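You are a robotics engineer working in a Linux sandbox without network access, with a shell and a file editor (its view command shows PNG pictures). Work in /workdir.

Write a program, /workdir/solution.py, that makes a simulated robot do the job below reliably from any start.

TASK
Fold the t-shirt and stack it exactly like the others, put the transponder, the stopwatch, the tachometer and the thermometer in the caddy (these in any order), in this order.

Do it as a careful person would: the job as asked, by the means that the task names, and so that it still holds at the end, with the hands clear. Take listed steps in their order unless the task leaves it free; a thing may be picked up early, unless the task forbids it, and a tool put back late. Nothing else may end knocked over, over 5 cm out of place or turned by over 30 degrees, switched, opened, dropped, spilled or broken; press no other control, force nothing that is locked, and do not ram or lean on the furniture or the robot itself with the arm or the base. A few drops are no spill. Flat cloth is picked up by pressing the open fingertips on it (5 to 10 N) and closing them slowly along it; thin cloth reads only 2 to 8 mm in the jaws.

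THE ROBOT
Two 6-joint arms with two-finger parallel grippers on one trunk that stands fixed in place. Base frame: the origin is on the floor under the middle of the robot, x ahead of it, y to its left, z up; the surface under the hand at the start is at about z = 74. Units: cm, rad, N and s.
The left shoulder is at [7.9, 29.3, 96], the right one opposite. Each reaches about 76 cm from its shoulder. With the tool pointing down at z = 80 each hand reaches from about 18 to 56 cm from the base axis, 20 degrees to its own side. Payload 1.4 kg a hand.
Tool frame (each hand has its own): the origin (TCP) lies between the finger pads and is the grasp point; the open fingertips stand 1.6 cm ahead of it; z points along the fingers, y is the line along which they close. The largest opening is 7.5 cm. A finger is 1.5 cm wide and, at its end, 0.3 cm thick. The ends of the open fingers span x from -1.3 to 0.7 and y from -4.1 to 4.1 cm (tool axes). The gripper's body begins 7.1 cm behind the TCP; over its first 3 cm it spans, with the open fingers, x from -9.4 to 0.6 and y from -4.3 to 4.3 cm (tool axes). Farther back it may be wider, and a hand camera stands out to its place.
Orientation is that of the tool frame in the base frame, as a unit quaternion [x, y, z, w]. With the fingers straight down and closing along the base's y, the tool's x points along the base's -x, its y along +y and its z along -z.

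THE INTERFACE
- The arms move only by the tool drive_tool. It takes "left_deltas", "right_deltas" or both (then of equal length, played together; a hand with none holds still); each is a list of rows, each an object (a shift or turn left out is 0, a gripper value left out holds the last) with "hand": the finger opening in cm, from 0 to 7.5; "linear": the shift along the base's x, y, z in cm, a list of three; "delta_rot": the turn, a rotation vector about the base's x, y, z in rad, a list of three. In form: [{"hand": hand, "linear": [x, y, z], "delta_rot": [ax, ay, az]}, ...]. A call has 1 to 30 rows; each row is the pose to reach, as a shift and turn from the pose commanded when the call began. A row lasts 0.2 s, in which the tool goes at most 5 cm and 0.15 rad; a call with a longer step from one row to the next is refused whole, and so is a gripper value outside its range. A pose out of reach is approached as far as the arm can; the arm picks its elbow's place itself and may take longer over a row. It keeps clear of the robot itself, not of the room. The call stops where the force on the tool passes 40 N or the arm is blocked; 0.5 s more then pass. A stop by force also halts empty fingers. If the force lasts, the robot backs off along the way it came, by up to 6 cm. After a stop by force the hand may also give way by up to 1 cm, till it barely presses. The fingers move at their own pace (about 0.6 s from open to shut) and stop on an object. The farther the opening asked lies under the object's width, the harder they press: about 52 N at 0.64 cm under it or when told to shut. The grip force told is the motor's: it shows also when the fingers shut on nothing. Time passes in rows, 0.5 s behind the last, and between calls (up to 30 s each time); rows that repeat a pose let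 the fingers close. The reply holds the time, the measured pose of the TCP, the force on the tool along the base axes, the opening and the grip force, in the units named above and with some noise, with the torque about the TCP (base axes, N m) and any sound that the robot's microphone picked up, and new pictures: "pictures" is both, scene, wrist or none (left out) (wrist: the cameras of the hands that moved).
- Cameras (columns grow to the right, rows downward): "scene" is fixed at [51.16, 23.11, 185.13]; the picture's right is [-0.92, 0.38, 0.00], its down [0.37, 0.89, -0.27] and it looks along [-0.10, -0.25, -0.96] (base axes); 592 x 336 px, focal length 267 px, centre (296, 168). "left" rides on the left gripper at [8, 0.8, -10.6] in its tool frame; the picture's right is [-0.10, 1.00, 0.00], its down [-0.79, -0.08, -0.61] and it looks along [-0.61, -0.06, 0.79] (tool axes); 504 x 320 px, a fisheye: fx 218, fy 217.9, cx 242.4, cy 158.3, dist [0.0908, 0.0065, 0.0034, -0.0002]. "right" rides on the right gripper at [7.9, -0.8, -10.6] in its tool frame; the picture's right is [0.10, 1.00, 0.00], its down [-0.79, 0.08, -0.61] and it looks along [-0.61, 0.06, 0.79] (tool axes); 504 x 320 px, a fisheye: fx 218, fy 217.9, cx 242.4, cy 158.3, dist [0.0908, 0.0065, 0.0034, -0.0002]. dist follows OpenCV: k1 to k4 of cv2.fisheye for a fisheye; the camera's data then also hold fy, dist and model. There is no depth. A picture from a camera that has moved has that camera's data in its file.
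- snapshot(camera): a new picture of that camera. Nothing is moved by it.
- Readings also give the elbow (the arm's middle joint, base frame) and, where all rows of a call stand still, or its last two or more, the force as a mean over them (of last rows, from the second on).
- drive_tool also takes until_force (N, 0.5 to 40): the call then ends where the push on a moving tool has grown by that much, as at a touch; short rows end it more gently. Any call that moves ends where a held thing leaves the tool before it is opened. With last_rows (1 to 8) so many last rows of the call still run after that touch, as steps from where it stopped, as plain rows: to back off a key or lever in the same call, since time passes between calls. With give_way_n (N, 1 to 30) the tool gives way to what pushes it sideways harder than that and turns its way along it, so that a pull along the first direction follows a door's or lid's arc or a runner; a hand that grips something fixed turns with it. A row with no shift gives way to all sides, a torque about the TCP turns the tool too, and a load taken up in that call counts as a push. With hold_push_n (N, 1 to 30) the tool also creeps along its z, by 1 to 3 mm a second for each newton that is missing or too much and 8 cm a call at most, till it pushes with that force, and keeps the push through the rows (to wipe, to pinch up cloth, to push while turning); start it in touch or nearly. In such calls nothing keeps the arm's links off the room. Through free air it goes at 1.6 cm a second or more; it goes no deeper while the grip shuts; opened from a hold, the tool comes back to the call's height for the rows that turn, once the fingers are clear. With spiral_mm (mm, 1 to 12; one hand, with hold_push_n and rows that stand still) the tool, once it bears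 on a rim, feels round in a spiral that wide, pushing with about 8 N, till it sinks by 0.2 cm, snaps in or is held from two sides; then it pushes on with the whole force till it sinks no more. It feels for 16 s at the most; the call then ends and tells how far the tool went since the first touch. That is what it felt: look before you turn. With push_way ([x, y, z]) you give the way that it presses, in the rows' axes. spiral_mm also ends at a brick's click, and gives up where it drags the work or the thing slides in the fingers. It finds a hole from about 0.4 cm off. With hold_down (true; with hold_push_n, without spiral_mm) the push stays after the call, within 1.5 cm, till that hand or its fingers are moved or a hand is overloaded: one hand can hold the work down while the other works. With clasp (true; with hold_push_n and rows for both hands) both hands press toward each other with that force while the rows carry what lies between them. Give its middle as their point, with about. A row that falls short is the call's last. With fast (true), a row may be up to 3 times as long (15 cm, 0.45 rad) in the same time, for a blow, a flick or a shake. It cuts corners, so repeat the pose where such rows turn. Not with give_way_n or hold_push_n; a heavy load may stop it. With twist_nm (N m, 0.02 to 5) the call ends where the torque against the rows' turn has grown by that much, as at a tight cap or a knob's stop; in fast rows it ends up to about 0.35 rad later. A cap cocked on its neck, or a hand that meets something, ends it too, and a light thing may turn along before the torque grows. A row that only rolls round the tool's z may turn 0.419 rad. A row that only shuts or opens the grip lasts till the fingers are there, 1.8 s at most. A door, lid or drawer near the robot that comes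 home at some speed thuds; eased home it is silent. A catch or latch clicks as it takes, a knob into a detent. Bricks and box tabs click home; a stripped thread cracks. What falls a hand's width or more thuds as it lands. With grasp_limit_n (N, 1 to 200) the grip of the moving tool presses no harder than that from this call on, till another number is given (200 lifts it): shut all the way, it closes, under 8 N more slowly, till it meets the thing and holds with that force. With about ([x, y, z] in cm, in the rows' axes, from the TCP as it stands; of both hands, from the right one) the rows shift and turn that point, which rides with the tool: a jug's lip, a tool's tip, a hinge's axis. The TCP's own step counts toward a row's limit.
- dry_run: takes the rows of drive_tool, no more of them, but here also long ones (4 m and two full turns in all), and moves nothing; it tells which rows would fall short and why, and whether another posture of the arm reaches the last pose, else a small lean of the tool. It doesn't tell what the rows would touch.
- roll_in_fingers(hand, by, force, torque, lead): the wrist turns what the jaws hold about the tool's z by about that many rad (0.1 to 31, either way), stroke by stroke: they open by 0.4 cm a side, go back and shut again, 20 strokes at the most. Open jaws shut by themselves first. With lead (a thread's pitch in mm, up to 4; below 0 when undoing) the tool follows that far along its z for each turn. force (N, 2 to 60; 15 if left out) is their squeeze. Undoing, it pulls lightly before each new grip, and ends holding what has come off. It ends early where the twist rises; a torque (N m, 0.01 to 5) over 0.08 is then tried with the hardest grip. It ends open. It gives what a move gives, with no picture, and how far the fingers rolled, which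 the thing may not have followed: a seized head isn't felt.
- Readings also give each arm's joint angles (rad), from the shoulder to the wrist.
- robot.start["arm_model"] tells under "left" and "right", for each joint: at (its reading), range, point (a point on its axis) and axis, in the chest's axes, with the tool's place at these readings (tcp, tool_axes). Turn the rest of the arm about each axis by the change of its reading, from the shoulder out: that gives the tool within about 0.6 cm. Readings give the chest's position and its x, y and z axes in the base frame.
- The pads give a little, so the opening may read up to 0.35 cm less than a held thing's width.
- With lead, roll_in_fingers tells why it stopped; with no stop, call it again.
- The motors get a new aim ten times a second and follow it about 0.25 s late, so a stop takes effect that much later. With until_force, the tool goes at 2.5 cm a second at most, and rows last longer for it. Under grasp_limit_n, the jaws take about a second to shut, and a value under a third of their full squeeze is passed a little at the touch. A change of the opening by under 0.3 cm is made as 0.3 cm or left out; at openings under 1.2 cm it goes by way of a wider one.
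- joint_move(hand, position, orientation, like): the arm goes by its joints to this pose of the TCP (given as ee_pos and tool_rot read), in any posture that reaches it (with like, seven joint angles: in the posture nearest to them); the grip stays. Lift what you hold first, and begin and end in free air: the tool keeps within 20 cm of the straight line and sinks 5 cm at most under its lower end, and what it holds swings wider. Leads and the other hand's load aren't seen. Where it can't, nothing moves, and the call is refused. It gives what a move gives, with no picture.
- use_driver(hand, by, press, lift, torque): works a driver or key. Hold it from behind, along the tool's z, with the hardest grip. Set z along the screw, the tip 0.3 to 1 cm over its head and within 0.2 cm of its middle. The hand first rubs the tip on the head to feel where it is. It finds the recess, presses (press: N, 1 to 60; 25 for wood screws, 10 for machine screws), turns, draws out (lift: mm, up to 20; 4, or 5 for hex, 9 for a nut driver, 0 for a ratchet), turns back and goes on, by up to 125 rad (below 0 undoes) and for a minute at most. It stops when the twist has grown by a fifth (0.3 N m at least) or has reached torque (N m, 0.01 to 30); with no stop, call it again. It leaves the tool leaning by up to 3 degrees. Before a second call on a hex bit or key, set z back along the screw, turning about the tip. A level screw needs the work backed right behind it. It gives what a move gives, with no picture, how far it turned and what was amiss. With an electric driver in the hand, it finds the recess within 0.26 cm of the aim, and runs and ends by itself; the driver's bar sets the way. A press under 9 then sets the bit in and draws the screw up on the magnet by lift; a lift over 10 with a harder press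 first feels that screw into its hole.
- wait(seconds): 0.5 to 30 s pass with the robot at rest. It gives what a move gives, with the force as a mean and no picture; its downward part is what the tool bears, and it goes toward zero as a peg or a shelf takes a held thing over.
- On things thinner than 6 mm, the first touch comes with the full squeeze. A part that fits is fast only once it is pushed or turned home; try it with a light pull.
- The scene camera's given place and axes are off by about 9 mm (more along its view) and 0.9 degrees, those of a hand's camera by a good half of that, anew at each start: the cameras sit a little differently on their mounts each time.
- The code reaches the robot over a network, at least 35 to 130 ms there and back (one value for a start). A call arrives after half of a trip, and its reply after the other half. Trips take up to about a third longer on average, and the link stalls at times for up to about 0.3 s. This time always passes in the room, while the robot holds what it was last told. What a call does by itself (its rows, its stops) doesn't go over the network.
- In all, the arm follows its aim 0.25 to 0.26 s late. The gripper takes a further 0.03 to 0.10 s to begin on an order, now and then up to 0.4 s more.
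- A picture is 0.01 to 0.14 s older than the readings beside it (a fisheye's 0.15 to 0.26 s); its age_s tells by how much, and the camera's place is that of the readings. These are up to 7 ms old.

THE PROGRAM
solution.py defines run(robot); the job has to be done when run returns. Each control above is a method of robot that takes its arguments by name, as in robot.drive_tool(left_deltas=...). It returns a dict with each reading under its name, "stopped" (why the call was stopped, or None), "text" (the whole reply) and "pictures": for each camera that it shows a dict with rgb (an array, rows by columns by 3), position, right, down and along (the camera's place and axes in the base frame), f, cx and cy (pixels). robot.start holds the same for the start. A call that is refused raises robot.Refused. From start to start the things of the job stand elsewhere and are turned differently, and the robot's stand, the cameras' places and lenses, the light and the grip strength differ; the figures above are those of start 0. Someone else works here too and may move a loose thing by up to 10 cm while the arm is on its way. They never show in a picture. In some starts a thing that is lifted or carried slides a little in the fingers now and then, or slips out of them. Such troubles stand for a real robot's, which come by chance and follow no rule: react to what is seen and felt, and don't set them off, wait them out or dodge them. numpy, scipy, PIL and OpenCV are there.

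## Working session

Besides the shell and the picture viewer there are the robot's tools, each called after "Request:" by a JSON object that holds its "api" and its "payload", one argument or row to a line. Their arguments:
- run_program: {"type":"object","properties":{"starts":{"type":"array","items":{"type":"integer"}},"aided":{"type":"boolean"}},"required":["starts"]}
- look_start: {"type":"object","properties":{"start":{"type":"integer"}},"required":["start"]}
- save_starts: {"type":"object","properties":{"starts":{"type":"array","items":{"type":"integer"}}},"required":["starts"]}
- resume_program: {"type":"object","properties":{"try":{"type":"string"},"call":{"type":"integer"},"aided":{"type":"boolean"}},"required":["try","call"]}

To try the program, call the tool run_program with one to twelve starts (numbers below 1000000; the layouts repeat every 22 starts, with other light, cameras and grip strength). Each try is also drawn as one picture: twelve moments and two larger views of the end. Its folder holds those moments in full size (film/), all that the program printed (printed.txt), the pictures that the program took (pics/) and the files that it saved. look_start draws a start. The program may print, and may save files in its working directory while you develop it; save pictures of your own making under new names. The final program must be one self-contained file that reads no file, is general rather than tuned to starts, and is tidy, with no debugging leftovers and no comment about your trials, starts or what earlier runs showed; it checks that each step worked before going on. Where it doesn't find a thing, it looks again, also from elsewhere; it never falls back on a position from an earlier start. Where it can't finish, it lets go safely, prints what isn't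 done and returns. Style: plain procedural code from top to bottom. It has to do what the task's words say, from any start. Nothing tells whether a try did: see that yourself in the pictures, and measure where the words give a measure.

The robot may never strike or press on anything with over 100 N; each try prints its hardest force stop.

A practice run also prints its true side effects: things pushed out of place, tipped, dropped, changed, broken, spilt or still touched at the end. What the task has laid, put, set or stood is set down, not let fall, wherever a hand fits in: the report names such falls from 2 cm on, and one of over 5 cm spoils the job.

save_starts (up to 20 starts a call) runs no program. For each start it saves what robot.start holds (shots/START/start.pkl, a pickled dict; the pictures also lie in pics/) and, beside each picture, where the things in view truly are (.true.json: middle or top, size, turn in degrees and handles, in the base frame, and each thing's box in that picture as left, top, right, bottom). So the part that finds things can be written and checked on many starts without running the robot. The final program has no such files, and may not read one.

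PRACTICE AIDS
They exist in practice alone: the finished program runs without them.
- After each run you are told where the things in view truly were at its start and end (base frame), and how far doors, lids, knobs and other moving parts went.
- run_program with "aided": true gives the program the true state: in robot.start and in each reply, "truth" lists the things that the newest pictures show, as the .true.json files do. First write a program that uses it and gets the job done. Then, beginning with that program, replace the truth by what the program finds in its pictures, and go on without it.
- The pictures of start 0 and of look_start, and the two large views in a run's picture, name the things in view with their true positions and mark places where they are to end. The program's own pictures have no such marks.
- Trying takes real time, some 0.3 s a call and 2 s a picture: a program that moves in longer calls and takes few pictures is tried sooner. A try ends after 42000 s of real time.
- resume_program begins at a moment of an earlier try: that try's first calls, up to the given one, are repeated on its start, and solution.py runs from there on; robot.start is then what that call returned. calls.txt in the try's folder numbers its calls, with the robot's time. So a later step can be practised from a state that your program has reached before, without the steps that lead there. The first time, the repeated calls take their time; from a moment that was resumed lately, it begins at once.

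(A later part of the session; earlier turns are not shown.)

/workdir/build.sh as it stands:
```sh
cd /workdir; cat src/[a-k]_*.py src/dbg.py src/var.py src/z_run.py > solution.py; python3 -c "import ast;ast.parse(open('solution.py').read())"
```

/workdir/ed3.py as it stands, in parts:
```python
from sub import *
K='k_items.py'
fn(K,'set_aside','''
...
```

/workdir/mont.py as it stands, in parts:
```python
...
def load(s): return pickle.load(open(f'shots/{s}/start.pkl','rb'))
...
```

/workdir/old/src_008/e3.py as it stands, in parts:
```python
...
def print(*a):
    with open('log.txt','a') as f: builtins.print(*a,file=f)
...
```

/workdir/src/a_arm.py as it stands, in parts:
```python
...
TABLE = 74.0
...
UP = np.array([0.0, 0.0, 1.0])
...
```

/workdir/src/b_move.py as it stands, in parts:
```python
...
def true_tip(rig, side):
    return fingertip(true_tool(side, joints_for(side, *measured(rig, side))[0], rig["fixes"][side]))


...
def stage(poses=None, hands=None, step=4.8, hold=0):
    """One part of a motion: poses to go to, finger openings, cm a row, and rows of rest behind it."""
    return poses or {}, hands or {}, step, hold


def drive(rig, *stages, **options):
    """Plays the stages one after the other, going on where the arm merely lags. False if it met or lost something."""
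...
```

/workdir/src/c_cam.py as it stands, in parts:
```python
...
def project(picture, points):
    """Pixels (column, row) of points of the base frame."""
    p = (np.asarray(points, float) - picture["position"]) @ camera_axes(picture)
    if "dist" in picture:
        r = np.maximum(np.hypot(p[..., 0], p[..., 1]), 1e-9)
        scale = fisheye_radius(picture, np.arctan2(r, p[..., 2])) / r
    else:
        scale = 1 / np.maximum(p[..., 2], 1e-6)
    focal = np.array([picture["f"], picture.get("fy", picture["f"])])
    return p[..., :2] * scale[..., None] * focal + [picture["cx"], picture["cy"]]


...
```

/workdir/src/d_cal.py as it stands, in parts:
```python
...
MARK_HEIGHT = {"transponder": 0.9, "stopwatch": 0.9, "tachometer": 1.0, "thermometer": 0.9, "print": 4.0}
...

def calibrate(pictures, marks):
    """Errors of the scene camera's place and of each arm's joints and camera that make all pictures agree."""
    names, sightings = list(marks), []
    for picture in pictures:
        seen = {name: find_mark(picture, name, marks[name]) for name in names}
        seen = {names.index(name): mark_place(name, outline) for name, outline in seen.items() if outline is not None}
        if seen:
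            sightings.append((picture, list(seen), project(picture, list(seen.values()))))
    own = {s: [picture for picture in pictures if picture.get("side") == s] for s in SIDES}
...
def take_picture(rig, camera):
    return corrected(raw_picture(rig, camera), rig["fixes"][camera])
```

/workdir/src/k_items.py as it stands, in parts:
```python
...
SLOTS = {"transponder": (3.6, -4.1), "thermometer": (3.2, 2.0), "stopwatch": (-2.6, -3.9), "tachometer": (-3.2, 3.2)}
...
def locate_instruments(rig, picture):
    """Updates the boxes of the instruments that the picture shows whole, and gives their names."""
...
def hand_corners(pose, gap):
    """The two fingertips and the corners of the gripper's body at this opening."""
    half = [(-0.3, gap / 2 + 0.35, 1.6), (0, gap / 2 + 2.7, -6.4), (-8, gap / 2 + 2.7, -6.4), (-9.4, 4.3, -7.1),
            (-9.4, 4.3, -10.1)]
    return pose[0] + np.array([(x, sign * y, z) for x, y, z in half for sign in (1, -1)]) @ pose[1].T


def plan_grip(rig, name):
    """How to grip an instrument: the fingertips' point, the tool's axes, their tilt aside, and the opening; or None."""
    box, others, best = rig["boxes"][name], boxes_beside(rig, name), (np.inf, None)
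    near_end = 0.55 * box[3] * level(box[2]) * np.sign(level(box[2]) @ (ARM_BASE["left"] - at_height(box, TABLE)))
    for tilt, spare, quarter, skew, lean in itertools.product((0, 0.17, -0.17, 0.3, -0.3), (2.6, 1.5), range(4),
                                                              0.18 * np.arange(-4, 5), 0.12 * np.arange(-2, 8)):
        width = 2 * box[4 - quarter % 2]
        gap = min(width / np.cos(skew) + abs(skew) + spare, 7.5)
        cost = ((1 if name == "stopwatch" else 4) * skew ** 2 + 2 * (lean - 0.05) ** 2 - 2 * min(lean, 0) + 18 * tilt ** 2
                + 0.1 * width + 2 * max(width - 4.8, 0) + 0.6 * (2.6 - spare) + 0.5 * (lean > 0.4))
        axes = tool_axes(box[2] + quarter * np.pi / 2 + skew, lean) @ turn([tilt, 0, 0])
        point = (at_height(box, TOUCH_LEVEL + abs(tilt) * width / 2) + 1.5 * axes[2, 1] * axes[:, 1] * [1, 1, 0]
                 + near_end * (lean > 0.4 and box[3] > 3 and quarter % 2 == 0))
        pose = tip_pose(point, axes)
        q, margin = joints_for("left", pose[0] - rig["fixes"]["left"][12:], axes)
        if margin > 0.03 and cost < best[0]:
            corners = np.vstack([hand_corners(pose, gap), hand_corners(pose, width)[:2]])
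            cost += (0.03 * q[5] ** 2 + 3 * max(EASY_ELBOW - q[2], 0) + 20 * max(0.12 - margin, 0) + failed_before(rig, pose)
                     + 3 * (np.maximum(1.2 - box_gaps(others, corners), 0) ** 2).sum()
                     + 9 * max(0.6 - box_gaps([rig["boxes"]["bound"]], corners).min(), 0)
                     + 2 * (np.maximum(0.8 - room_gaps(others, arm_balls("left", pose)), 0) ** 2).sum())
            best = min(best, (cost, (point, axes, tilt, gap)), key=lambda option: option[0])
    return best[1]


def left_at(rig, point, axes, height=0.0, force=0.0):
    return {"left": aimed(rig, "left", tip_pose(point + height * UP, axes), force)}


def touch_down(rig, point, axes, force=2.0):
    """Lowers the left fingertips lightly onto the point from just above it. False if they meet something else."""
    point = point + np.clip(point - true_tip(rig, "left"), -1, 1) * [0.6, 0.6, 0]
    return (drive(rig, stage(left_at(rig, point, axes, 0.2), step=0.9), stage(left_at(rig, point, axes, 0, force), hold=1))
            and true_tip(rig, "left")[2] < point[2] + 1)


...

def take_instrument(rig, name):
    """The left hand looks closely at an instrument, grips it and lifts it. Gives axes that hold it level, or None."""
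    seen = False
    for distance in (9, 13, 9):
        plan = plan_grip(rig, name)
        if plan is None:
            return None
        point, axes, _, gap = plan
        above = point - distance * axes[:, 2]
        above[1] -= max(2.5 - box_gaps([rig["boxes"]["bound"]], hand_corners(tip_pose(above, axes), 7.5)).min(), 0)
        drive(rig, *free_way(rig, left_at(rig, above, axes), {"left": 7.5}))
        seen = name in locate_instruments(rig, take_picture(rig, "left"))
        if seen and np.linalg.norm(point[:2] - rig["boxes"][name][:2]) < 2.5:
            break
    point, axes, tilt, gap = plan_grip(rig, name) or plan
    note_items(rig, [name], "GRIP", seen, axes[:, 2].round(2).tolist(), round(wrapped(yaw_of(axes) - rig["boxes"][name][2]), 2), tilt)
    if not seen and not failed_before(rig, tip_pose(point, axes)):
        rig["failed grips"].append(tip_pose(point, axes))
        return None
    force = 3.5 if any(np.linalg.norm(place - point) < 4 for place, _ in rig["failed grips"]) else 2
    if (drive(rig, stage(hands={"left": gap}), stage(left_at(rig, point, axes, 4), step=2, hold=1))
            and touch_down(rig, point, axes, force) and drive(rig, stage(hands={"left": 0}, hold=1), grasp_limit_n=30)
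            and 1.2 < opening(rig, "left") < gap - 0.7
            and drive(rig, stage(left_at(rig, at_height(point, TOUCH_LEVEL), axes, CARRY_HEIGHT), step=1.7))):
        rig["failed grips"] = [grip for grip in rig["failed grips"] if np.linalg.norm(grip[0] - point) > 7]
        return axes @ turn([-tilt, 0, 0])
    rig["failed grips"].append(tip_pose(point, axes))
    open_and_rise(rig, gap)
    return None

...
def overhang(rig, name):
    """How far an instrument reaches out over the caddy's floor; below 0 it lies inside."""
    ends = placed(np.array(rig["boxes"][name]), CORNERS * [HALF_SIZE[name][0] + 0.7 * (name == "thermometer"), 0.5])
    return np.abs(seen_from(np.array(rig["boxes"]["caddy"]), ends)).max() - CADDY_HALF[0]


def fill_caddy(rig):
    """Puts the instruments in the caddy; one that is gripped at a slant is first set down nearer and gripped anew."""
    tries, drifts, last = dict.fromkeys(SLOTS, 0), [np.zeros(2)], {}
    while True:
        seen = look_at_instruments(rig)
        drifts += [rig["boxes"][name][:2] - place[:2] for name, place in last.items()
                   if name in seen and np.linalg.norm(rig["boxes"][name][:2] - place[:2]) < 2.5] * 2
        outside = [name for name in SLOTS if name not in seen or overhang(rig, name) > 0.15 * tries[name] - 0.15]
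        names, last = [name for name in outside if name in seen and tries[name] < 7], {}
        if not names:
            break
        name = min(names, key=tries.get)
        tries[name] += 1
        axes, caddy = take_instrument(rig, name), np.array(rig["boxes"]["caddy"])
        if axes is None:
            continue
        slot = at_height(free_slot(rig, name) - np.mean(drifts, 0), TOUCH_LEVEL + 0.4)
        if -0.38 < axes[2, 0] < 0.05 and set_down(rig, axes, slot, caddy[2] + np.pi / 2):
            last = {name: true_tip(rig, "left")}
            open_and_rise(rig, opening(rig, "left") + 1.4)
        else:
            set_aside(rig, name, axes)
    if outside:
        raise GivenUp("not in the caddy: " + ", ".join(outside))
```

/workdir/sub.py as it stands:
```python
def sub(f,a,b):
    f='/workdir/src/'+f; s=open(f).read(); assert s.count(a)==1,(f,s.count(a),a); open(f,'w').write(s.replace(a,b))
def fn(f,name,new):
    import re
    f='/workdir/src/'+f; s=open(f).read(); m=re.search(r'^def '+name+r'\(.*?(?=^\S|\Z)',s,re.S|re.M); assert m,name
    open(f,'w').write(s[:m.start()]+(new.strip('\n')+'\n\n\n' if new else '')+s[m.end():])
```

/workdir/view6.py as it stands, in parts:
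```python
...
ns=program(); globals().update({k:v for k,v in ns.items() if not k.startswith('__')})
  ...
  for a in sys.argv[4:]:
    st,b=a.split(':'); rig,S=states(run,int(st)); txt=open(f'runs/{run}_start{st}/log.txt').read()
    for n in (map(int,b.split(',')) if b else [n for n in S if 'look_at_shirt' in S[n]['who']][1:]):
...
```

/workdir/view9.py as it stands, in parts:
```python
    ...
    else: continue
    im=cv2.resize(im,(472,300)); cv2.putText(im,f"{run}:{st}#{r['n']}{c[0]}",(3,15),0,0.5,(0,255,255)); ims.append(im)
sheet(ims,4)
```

View /workdir/v/s.png

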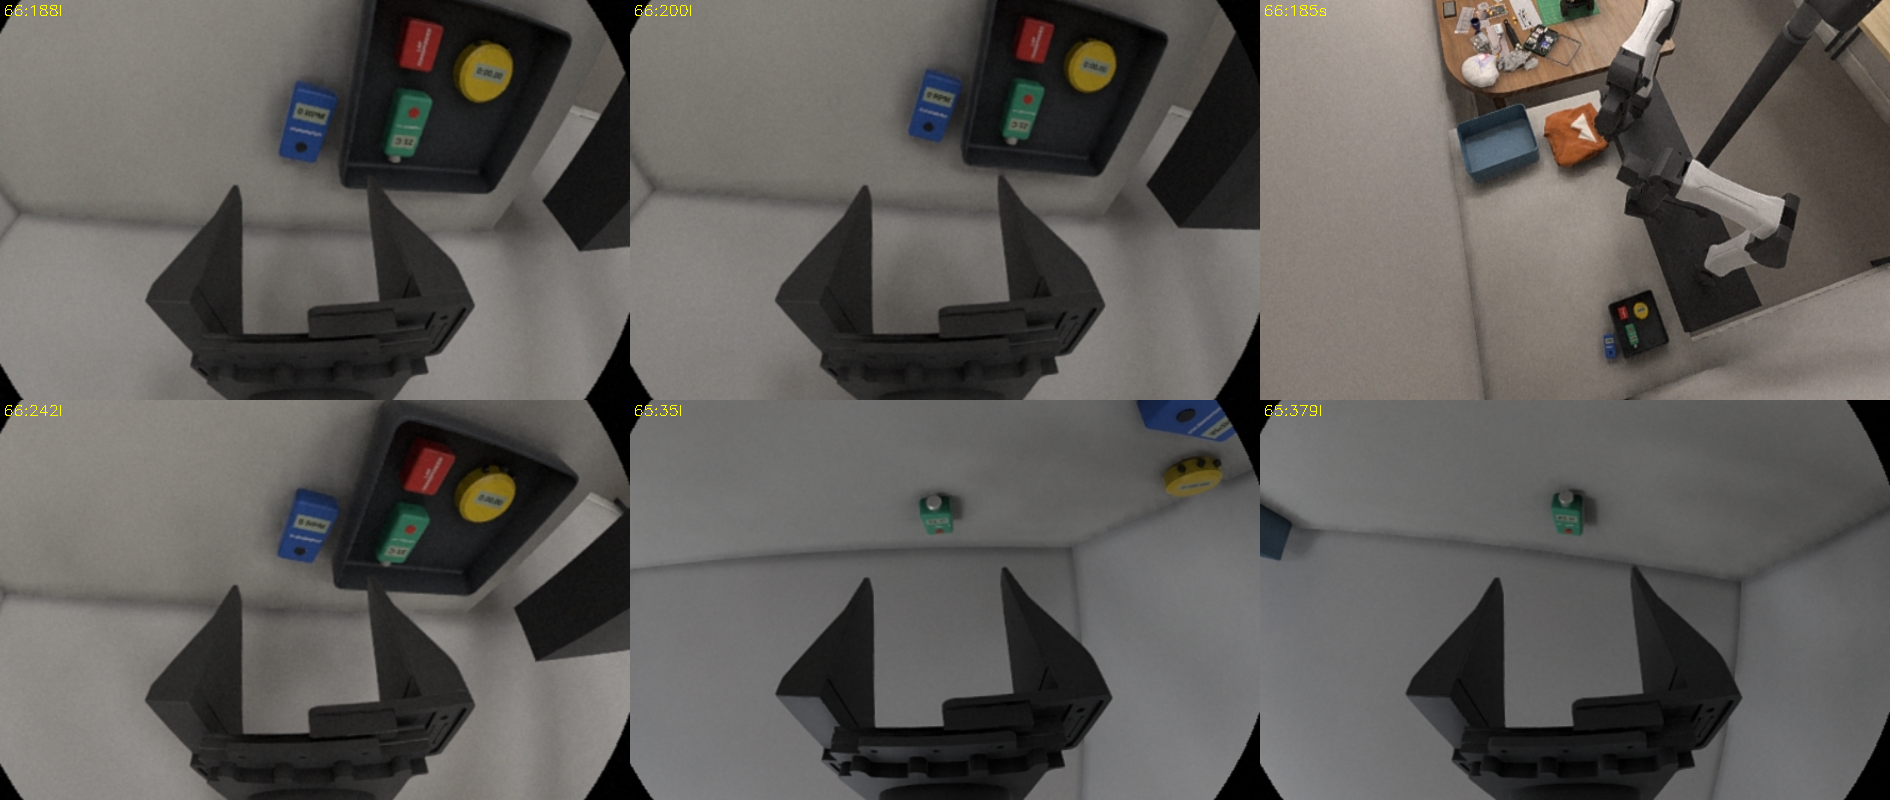

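```bash
cd /workdir && export OMP_NUM_THREADS=1 && cat > ed5.py <<'EOF'
from sub import *
K='k_items.py'
sub(K,'''def take_instrument(rig, name):''','''def look_closely(rig, name):
    """Finds an instrument with the left hand's camera, else gives None.

    Where a flat view puts it farther than the one before, the hand is lower than reckoned: gives by how much."""
    before, picture = np.array(rig["boxes"][name][:2]), take_picture(rig, "left")
    if name not in locate_instruments(rig, picture):
        return None
    box, eye = rig["boxes"][name], picture["position"]
    slope, off = (box[:2] - eye[:2]) / (eye[2] - TABLE - MARK_HEIGHT[name]), box[:2] - before
    sag = slope @ off * (slope @ slope) / ((slope @ slope) ** 2 + 1) if np.linalg.norm(off) < 3.5 else 0.0
    rig["boxes"][name] = (*(box[:2] - sag * slope), *box[2:])
    return sag


def take_instrument(rig, name):''')
sub(K,'''    seen = False
    for distance in (9, 13, 9):''','''    for distance in (9, 13, 9):''')
sub(K,'''        seen = name in locate_instruments(rig, take_picture(rig, "left"))
        if seen and np''','''        sag = look_closely(rig, name)
        if sag is not None and np''')
sub(K,'"GRIP", seen,','"GRIP", sag,')
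sub(K,'if not seen and not failed_before','if sag is None and not failed_before')
sub(K,'''    force = 3.5 if any(np.linalg.norm(place - point) < 4 for place, _ in rig["failed grips"]) else 2
''','''    point, retry = point + (sag or 0) * UP, any(np.linalg.norm(place - point) < 4 for place, _ in rig["failed grips"])
''')
sub(K,'and touch_down(rig, point, axes, force) and drive','and touch_down(rig, point, axes, retry) and drive')
fn(K,'touch_down','''
def touch_down(rig, point, axes, firmly=False):
    """Lowers the left fingertips onto the point from just above it. False if they meet something else."""
    point = point + np.clip(point - true_tip(rig, "left"), -1, 1) * [0.6, 0.6, 0]
    return (drive(rig, stage(left_at(rig, point, axes, 0.2), step=0.9),
                  stage(left_at(rig, point, axes, 0, 3.5 if firmly else 2), hold=1))
            and true_tip(rig, "left")[2] < point[2] + (1.5 if firmly else 1))
''')
sub(K,'''hand_corners(pose, width)[:2]])''','''hand_corners(pose, (gap + width) / 2)[:2], hand_corners(pose, width)[:2]])''')
sub(K,'''tries[name] < 7]''','''tries[name] < 10]''')
sub(K,'''        name = min(names, key=tries.get)
''','''        name = min(names, key=lambda name: tries[name] - 0.5 * (overhang(rig, name) < 6))
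''')
EOF
python ed5.py && sh build.sh && cat > x3.py <<'EOF'
from view6 import *
import glob
R=[]
for d in sorted(glob.glob('runs/02[45]_start*')):
    L=load(d); txt=open(d+'/log.txt').read()
    for r in L:
        if r['who'].endswith('take_instrument') and r['pictures'] and 'rig' in r:
            nm=re.search(r'^ITEMS GRIP .* (\w\w\w)\[',txt[txt.index(f"#{r['n']} "):],re.M)[1]; name=[n for n in SLOTS if n[:3]==nm][0]
            T={x['name']:x for x in r['truth']}
            if name not in T: continue
            rig=dict(r['rig']); rig['boxes']=dict(rig['boxes']); t=np.array(T[name]['centre'][:2]); b=rig['boxes'][name][:2]-t
            p=r['pictures']['left']; rig['reply']=L[r['n']-1]
            class Rb:
                def snapshot(s,camera): return r
                def wait(s,seconds): return L[r['n']-1]
            rig['robot']=Rb(); ns['settle']=lambda *a:None
            try: pic=take_picture(rig,'left')
            except Exception as e: print(e); raise
            r2=dict(rig,boxes=dict(rig['boxes']))
            if name not in locate_instruments(r2,pic): continue
            sag=look_closely(rig,name); sl=np.linalg.norm(t-pic['position'][:2])/(pic['position'][2]-75)
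            R.append((d[6:8],d[-2:],r['n'],nm,round(sl,1),b,r2['boxes'][name][:2]-t,rig['boxes'][name][:2]-t,round(sag,1)))
for x in sorted(R,key=lambda x:x[4]):
    if x[4]>0.6 or abs(x[-1])>0.2: print(*x)
print(len(R))
EOF
grep -n "def raw_picture" -A22 src/c_cam.py src/d_cal.py | cut -d- -f3- | head -40; python x3.py | tail -60
```

```text
src/d_cal.py:106:def raw_picture(rig, camera):
    if camera == "scene":
        return rig["robot"].snapshot(camera=camera)["pictures"][camera]
    settle(rig, camera)
    picture, tool = rig["robot"].snapshot(camera=camera)["pictures"][camera], measured(rig, camera)
    return dict(picture, side=camera, tool=tool, joints=joints_for(camera, *tool)[0])


def take_picture(rig, camera):
    return corrected(raw_picture(rig, camera), rig["fixes"][camera])

24 53 31 the 0.9 [ 0.4 -0.2] [ 0.8 -0.2] [ 0.6 -0.3] 0.2
24 55 42 the 0.9 [0.2 0.4] [0.6 0.1] [0.4 0.2] 0.3
25 60 41 sto 0.9 [ 0.1 -0.4] [0.2 0.2] [0.1 0.1] 0.2
25 62 29 the 0.9 [-0.1  0.5] [-0.2 -0. ] [-0.   0.1] -0.2
25 62 180 sto 0.9 [-0.4  0.2] [-0.  -0.3] [-0.  -0.2] -0.2
25 63 283 tac 0.9 [-0.2 -0. ] [0.  0.1] [0.  0.1] 0.1
25 66 234 tac 0.9 [0.2 1.1] [-0.3  0.8] [-0.3  0.9] -0.1
25 66 242 tac 0.9 [0.2 1.2] [-0.3  0.8] [-0.3  1. ] -0.1
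25 67 28 the 0.9 [0.5 0.2] [0.9 0.3] [0.8 0.2] 0.2
25 67 541 the 0.9 [ 0.5 -0. ] [ 0.9 -0.1] [ 0.8 -0. ] 0.2
25 68 28 the 0.9 [ 0.7 -0.2] [ 1.3 -0.6] [ 1.  -0.4] 0.3
25 68 155 the 0.9 [ 0.9 -0.2] [1.5 0.1] [1.2 0.1] 0.3
24 50 330 tac 1.0 [-1.2  0. ] [0.1 0.4] [-0.6  0.4] 0.6
24 52 248 sto 1.0 [-0.3 -0.1] [-0.1 -0.2] [-0.1 -0.2] -0.0
24 56 295 tra 1.0 [-0.2  0. ] [-0.1  0.5] [-0.3  0.5] 0.1
25 62 192 tac 1.0 [-1.1 -0.5] [-0.3 -0.3] [-0.6 -0.5] 0.4
25 66 163 the 1.0 [-0.3 -0.1] [-0.   0.3] [-0.2  0.3] 0.2
25 57 162 tac 1.1 [0.9 0.5] [0.8 0.5] [0.8 0.5] -0.1
25 60 189 sto 1.1 [ 0.2 -0.3] [0.5 0.4] [0.2 0.3] 0.2
24 50 313 tac 1.2 [0.1 0.4] [0.1 0.4] [0.1 0.4] 0.0
25 61 233 tra 1.2 [-0.7 -1. ] [-0.2 -0.4] [-0.5 -0.4] 0.3
25 57 159 tac 1.3 [-0.5  0.3] [0.9 0.5] [-0.2  0.4] 0.8
24 50 309 tac 1.4 [-1.1 -0.1] [0.1 0.4] [-0.9  0.2] 0.7
24 48 27 tra 1.5 [0.4 0.3] [1.3 0.8] [0.5 0.3] 0.6
25 65 272 sto 1.5 [0.5 0. ] [0.5 1.1] [0.1 0.4] 0.5
25 65 67 the 1.6 [0.5 0.1] [1.9 0.3] [0.6 0.2] 0.7
25 65 375 the 1.7 [ 0.7 -0.3] [2. 0.] [0.9 0.2] 0.6
25 65 391 the 1.7 [ 0.8 -0.4] [ 2. -0.] [1.  0.1] 0.6
25 66 29 the 1.7 [-0.1  0.2] [0.3 0. ] [0.  0.3] 0.2
24 56 41 tac 1.8 [-0.4 -0.9] [0.4 0.5] [-0.6 -0.5] 0.8
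24 54 380 tac 1.9 [ 0.6 -1. ] [0.1 0.3] [ 1.  -0.3] -0.6
24 56 44 tac 1.9 [0.4 0.5] [0.6 0.5] [0.5 0.4] 0.0
25 64 205 sto 1.9 [ 0.1 -0.6] [ 0.5 -0.1] [ 0.1 -0.2] 0.3
25 65 379 the 1.9 [2. 0.] [2.4 0. ] [2.1 0.1] 0.2
25 65 395 the 1.9 [ 2. -0.] [2.2 0.1] [2.  0.1] 0.1
24 55 283 sto 2.0 [0.7 0.4] [2.3 0.4] [0.8 0.4] 0.7
25 65 363 the 2.0 [ 3.1 -0.3] [ 2.2 -0.6] [ 2.6 -0.9] -0.2
25 65 32 the 2.1 [0.6 0.2] [2.3 0.4] [0.7 0.3] 0.7
25 65 55 the 2.1 [0.6 0.2] [2.1 0.6] [0.7 0.2] 0.6
24 48 41 tra 2.2 [3.3 1.4] [3. 1.] [3.4 1.1] -0.2
24 49 248 tac 2.2 [-0.4 -0.2] [-0.9 -0.2] [-0.5 -0. ] -0.2
25 65 43 the 2.2 [0.6 0.2] [2.4 0.2] [0.6 0.3] 0.7
25 65 82 the 2.2 [0.4 0.1] [2.  0.9] [0.4 0.2] 0.7
25 65 335 the 2.3 [ 2.7 -0.7] [ 2.4 -0.8] [ 2.6 -0.9] -0.1
25 65 35 the 2.4 [2.3 0.4] [2.5 0.5] [2.3 0.4] 0.1
25 65 46 the 2.4 [2.4 0.2] [2.8 0.1] [2.4 0.2] 0.2
25 65 58 the 2.4 [2.1 0.6] [2.7 0.6] [2.2 0.4] 0.2
25 65 70 the 2.4 [1.9 0.3] [2.7 0. ] [1.9 0.2] 0.3
25 65 85 the 2.4 [2.  0.9] [2.6 0.7] [2.1 0.6] 0.2
25 65 264 the 2.4 [3.  0.1] [ 2.7 -0. ] [ 3.  -0.1] -0.1
25 65 305 the 2.4 [2.4 0.9] [2.2 0.9] [2.4 1. ] -0.1
25 65 349 the 2.4 [ 3.2 -0.4] [ 2.7 -0.2] [ 3.2 -0.3] -0.2
25 65 73 the 2.7 [2.7 0. ] [ 3.  -0.4] [ 2.6 -0.3] 0.1
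24 48 37 tra 2.8 [0.4 0.3] [3.3 1.4] [0.4 0.5] 1.0
25 65 301 the 2.9 [ 0.5 -0.2] [2.4 0.9] [ 0.4 -0.1] 0.7
25 65 332 the 3.0 [ 0.6 -0.3] [ 2.7 -0.7] [0.9 0.2] 0.6
25 65 346 the 3.0 [ 0.4 -0.3] [ 3.2 -0.4] [0.5 0.1] 0.8
25 65 360 the 3.0 [ 0.6 -0.3] [ 3.1 -0.3] [0.7 0.1] 0.8
25 65 261 the 3.1 [0.3 0.1] [3.  0.1] [0.4 0.3] 0.8
200
```

```bash
cd /workdir && ls && wc -l src/*.py && cat build.sh && cat src/var.py && cat src/z_run.py
```

```text
build.sh
cal1.py
cal2.py
cal3.py
cal4.py
cal5.py
cal6.py
ds.py
ds2.py
e1.py
e2.py
ed1.py
ed2.py
ed3.py
ed4.py
ed5.py
ev.py
exp_dry.py
fake.py
fitballs.py
fitballs2.py
g2.py
gapchk.py
lay.py
lg.sh
mont.py
mt.py
n1.py
n10.py
n11.py
n12.py
n13.py
n14.py
n15.py
n16.py
n17.py
n2.py
n3.py
n4.py
n5.py
n6.py
n7.py
n8.py
n9.py
old
ortho.py
pics
pinchstat.py
q1.py
q10.py
q11.py
q12.py
q13.py
q14.py
q15.py
q16.py
q17.py
q18.py
q19.py
q2.py
q3.py
q4.py
q5.py
q6.py
q7.py
q8.py
q9.py
r1.py
rd.py
replay.py
res.py
rod.py
runs
seq.py
sheet.py
shots
si.py
solution.py
src
st.py
start0
sub.py
summ.py
sv.py
sv2.py
t10.py
t4.py
t5.py
t6.py
t7.py
t8.py
t9.py
tpl.py
v
view1.py
view2.py
view3.py
view4.py
view5.py
view6.py
view7.py
view8.py
view9.py
x1.py
x2.py
x3.py
z1.py
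z10.py
z11.py
z12.py
z13.py
z2.py
z3.py
z4.py
z5.py
z6.py
z7.py
z8.py
z9.py
  159 src/a_arm.py
  246 src/b_move.py
  105 src/c_cam.py
  116 src/d_cal.py
   60 src/dbg.py
  127 src/e_shape.py
  148 src/f_room.py
  124 src/g_pinch.py
  270 src/h_spread.py
  184 src/i_fold.py
  235 src/k_items.py
   13 src/var.py
   23 src/z_run.py
 1810 total
cd /workdir; cat src/[a-k]_*.py src/dbg.py src/var.py src/z_run.py > solution.py; python3 -c "import ast;ast.parse(open('solution.py').read())"
MODE='full'; REAL_LIMIT=9500
BIAS=-0.15
def variant(i): pass
def experiment(robot):
    import base64; DBG['t0']=time.time()
    rig=pickle.loads(base64.b64decode(RIG)); rig.update(robot=robot); rig['lays left']=80; note_rig(rig); rig['reply']=robot.wait(seconds=0.5)
    global read_strip
    plain=read_strip; read_strip=lambda *a:(plain(*a)[0],True)
    if MODE=='nudge': return final_look(rig,square_up(rig))
    if MODE=='stack':
        mask,white=look_at_shirt(rig,1.2); strip=mask,read_strip(rig,mask,white)[0]
    else: strip=fold_sides(rig)
    if MODE!='fold' and stack_strip(rig,*strip): final_look(rig,square_up(rig))

# ---------------------------------------------------------------- the job


def run(robot):
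    robot = spy(robot)
    if MODE != "full": return experiment(robot)
    rig = {"robot": robot, "reply": robot.start, "boxes": {"plate": ROBOT_PLATE, "bound": (0, 300, 0, 1, 1, 0)},
           "shut on cloth": set(), "failed grips": [], "lays left": 80,
           "fixes": {"scene": np.zeros(6), "left": np.zeros(15), "right": np.zeros(15)}}
    rig["aim"] = {s: measured(rig, s) for s in SIDES}
    note_rig(rig)
    try:
        survey(rig)
    except GivenUp as reason:
        print("Nothing is done:", reason)
        return
    for step in (make_room, fold_shirt, fill_caddy):
        try:
            step(rig)
        except GivenUp as reason:
            print("Not done:", reason)
    overview(rig)
```

```bash
cd /workdir && cat src/i_fold.py
```

```text
# ---------------------------------------------------------------- folding and stacking the shirt

BANDS = np.arange(5, 42, 6)
CREASE = {"left": 23.1, "right": 23.9}
PILE_EDGES = np.array([12.2, 10.75])
# The way of the fingertips' middle over the pile, and where the top shirt's print is to lie then.
ONTO_PILE = [(12, -0.8, 28), (13, -0.8, 24), (6.5, -0.7, 20.5), (-2.8, -0.4, 10), (-7.6, -0.2, 5.5), (-9.4, -0.1, 2.8)]
PRINT_ON_PILE, PRINT_LEVEL = np.array([-4.0, 0.0]), PILE_TOP + 2.8


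def edges_of(mask, frame):
    """Where the cloth ends to the near and to the far side of the frame's middle line, from the hem to the shoulders."""
    u, v = seen_from(frame, outline_of(mask)).T
    return np.array([[side * np.max(side * u[np.abs(v - band) < 2], initial=0) for band in BANDS] for side in (-1, 1)])


def read_strip(rig, mask, white):
    """The frame of the shirt with its sides folded under, and whether it lies straight, whole and of the right width."""
    local, misfit = fit_stretch(mask, NECK, 8, rig["place"])
    slope, foot = np.polyfit(BANDS, edges_of(mask, rig["place"]).mean(0), 1)
    frame = np.append(placed(rig["place"], [foot, 0]), rig["place"][2] - np.arctan(slope))
    off = seen_from(frame, placed(local, NECK)) - NECK
    frame[:2] = placed(frame, [0, off[1]])
    (u, v), halves = seen_from(frame, outline_of(mask)).T, np.abs(edges_of(mask, frame))
    note("STRIP", halves[0], halves[1], "neck", round(misfit, 2), off, "v", np.percentile(v, [0, 8, 100]), "umax", round(np.abs(u).max(), 1), "white", area_of(white), "axis", round(foot, 1), round(slope, 3))
    return frame, (misfit < 0.32 and abs(off[0]) < 1.7 and np.abs(u).max() < 12.5 and halves.min() > 7 and v.min() < 2
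                   and np.percentile(v, 8) < 3 and 8.6 < halves[:, 3:].mean() < 11.3 and area_of(white) > 46)


def next_lay(rig, mask, white, done, angle, strip=None):
    """The lay that brings the shirt on best, or None if it has to be opened from one corner."""
    frame, score = match_shirt(mask, angle) if strip is None else (strip, 1)
    area, lay = area_of(mask), None
    face_up = area_of(white & (np.linalg.norm(PLAN - placed(frame, PRINT_MIDDLE), axis=2) < 9)) > 8
    in_vain = min(done[::-1].index(name) for name in ("open", "fold") if name in done)
    most = 9 if in_vain < 6 else 7.8 - 0.7 * in_vain
    note_match(frame, score, mask, white, face_up)
    if (area > 1280 or area > 950 and (score > 0.58 or angle is not None)
            or area > 650 and (score == 1 or fit_stretch(mask, NECK, 12)[1] < NECK_SEEN)):
        lay = choose_lay(rig, [lay for lay in lays_by_shape(rig, mask, frame, face_up, done)
                               if strip is None or lay["name"] == "side" and lay["over"]], most)
    if not lay and area > 650 and done[-1] != "guess" and in_vain < 6:
        lay = choose_lay(rig, lays_by_corners(rig, mask), most)
    return lay


def fold_sides(rig):
    """Spreads the shirt, and lays it face up with its sides folded under. Gives the mask and the frame of that strip."""
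    done, angle = ["open"], None
    while rig["lays left"]:
        rig["lays left"] -= 1
        mask, white = look_at_shirt(rig, 1.2 if done[-1] == "fold" else 0.5)
        strip, neat = read_strip(rig, mask, white) if done[-1] == "fold" else (None, False)
        if neat:
            return mask, strip
        lay = next_lay(rig, mask, white, done, angle, strip)
        if lay: note("RELAY", lay["name"], lay["ends"], round(lay["travel"], 1), lay["over"])
        if lay and pinch(rig, lay["spots"], lay["plan"], SHEET):
            name, angle = (lay["name"], lay["angle"]) if lay_anew(rig, lay) else ("open", None)
            done.append(name)
        elif not lay and (holder := pick_up_corner(rig, mask, done[1:][-5:].count("open") % 3)):
            open_up(rig, holder)
            done, angle = done + ["open"], None
    raise GivenUp("the shirt could not be spread and folded")


def pinch_middle(rig, mask, frame):
    """Pinches up a ridge across the strip at both its edges; the right hand goes first and leans aside for the left."""
    spots = {s: (at_height(placed(frame, [edge + SIGN[s] * LAYERS["bite"], CREASE[s]]), TOUCH_LEVEL), frame[2] + np.pi / 2)
             for s, edge in zip(SIDES, edges_of(mask, frame)[:, 3])}
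    poses = {s: arranged(rig, {s: (spots[s][0], tool_axes(frame[2], 0.45 * (s == "left")))}, even=7, square=2)[0][s]
             for s in SIDES}
    aside = arranged(dict(rig, aim=poses), {"right": (spots["right"][0] + 2 * UP, poses["right"][1])}, caution=0.5)[0]
    plan = {s: poses[s][1] for s in SIDES}
    return (pinch(rig, {"right": spots["right"]}, plan, LAYERS) and peek(rig)
            and drive(rig, stage({"right": aimed(rig, "right", aside["right"])}))
            and pinch(rig, {"left": spots["left"]}, plan, LAYERS))


def stack_strip(rig, mask, frame):
    """Lifts the strip at its middle, so that it hangs in two, and trails it onto the pile, collar up. True if it did."""
    def both(middle, z, share):
        return {s: (at_height(placed([*middle, frame[2] + share * twist], [-SIGN[s] * span / 2, 0]), z),
                    tool_axes(frame[2] + share * twist, 0.1 + 0.25 * SIGN[s])) for s in SIDES}

    pile = np.array(rig["boxes"]["pile"])
    twist = wrapped(pile[2] - np.pi / 2 - frame[2])
    if pinch_middle(rig, mask, frame):
        tips = np.array([true_tip(rig, s)[:2] for s in SIDES])
        span, above, beside = np.linalg.norm(tips[0] - tips[1]) + 1.0, tips.mean(0), placed(pile, [10, 14])
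        carry = [both(above, TABLE + 10, 0.05), both(above, TABLE + 27, 0.15), both(above, PILE_TOP + 28, 0.35),
                 both((above + beside) / 2, PILE_TOP + 30, 0.65), both(beside, PILE_TOP + 30, 0.95)]
        lay = [both(np.maximum(placed(pile, place), [NEAREST_X, -np.inf]), PILE_TOP + height, 1)
               for *place, height in ONTO_PILE]
        if glide(rig, carry + lay[:1], (2.5, 3.5, 3, 3.5, 3.5, 2.5)) and peek(rig) and glide(rig, lay[1:], (1.5, 2, 2.5, 2, 1.2)):
            note("LANDED", {s: true_tip(rig, s) - lay[-1][s][0] for s in SIDES}, span, peek(rig))
            let_go(rig, {s: 4.5 * SIGN[s] * level(pile[2] + np.pi / 2) for s in SIDES}, 2.4)
            return True
    put_down(rig)
    return False


def look_along_edge(rig, side):
    """A picture from above the pile's left (1) or right (-1) edge."""
    pile = np.array(rig["boxes"]["pile"])
    above = within_reach("right", at_height(placed(pile, [-2.5, 0.8 + side * PILE_EDGES[1]]), PILE_TOP + 16),
                         tool_axes(pile[2], -0.25))
    withdraw(rig, {"left": parked(rig, "left"), "right": aimed(rig, "right", above)}, {"right": 7.5})
    return take_picture(rig, "right")


def bulge(rig, picture, way):
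    """How far the cloth juts out that way beyond the pile's edge, and how far ahead of the pile's middle it does."""
    pile = np.array(rig["boxes"]["pile"])
    cloth = colour_mask(plan_view(picture, PILE_TOP + 1), "cloth") & covered(placed(pile, CORNERS * (PILE_EDGES + 7)))
    for patch in patches(morph(cloth, cv2.MORPH_OPEN, 2))[:1]:
        outline = seen_from(pile, outline_of(patch))
        beyond = outline @ way - PILE_EDGES @ np.abs(way)
        return beyond.max(), np.median(outline[beyond > beyond.max() - 0.6, 0])
    return np.inf, 0


def brush_in(rig, side, jut, ahead):
    """Strokes a bulge at the pile's side in and up, with both open fingers."""
    pile = np.array(rig["boxes"]["pile"])
    way = [(jut + 2.2, 9), (jut + 2.2, -1), (1.6, -0.3), (-0.6, 1), (2, 1), (3.5, 9)]
    path = [{"right": held(at_height(placed(pile, [np.clip(ahead, -5, 6), side * (PILE_EDGES[1] + out)]), PILE_TOP + up),
                           pile[2] + side * np.pi / 2)} for out, up in way]
    stages = way_through(rig, path, (4.8, 2.5, 1.2, 1, 1.5, 4))
    drive(rig, stage(hands={"right": 5.5}), *stages[:4]); note("BRUSH", true_tip(rig, "right") - path[3]["right"][0]); rig["robot"].snapshot(camera="right")
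    drive(rig, *stages[4:])


def square_up(rig):
    """Strokes in what bulges out at the pile's sides. True if then nothing juts out and the print lies like the others."""
    pile = np.array(rig["boxes"]["pile"])
    for rounds_left in (3, 2, 1, 0):
        pictures = {side: look_along_edge(rig, side) for side in (1, -1)}
        bulges = {side: bulge(rig, picture, [0, side]) for side, picture in pictures.items()}
        sides = [side for side in bulges if 1.4 < bulges[side][0] < 4.5]
        note("BULGES", np.array(list(bulges.values())).ravel())
        if not (rounds_left and sides):
            break
        for side in sides:
            brush_in(rig, side, *bulges[side])
    overview(rig)
    scene = take_picture(rig, "scene")
    juts = [bulges[1][0], bulges[-1][0], bulge(rig, scene, [1, 0])[0]]
    note("JUTS", np.array(juts))
    for picture in (scene, *pictures.values()):
        outline = find_mark(picture, "print", pile)
        if outline is not None:
            pixels = project(picture, np.insert(outline, 2, TABLE + MARK_HEIGHT["print"], axis=1))
            off = seen_from(pile, hull_centre(on_level(picture, pixels, PRINT_LEVEL)[:, :2])) - PRINT_ON_PILE
            note("PRINT", off)
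            return max(juts) < 2.2 and sum(juts[:2]) < 3.2 and abs(off[0]) < 3.3 and abs(off[1]) < 3
    return False


def take_off_pile(rig):
    """The right hand lifts the shirt off the pile again, and it is opened on the table. True if it got hold of it."""
    pile = np.array(rig["boxes"]["pile"])
    for place in ([6, -4], [0, 0], [0, 6], [-3, -6], [7, 5]):
        spots = {"right": (at_height(placed(pile, place), PILE_TOP + 0.6), pile[2] + np.pi / 2)}
        if pinch(rig, spots, plan_pinch(rig, spots, SHEET)[0], SHEET):
            drive(rig, stage({"right": pose_at("right", at_height(placed(pile, [6, 3]), PILE_TOP + 44))}, step=4))
            open_up(rig, "right")
            return True
    return False


def fold_shirt(rig):
    """Folds and stacks the shirt, and begins anew where that has not come out neatly."""
    rig["place"] = best_place(rig)
    note("PLACE", rig["place"].round(2).tolist(), round(awkwardness(rig, rig["place"]), 1))
    for attempts_left in range(7, -1, -1):
        if stack_strip(rig, *fold_sides(rig)):
            neat = square_up(rig)
            final_look(rig, neat)
            if neat:
                return
            if attempts_left and not take_off_pile(rig):
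                break
    raise GivenUp("the shirt is not neatly folded on the pile")
```

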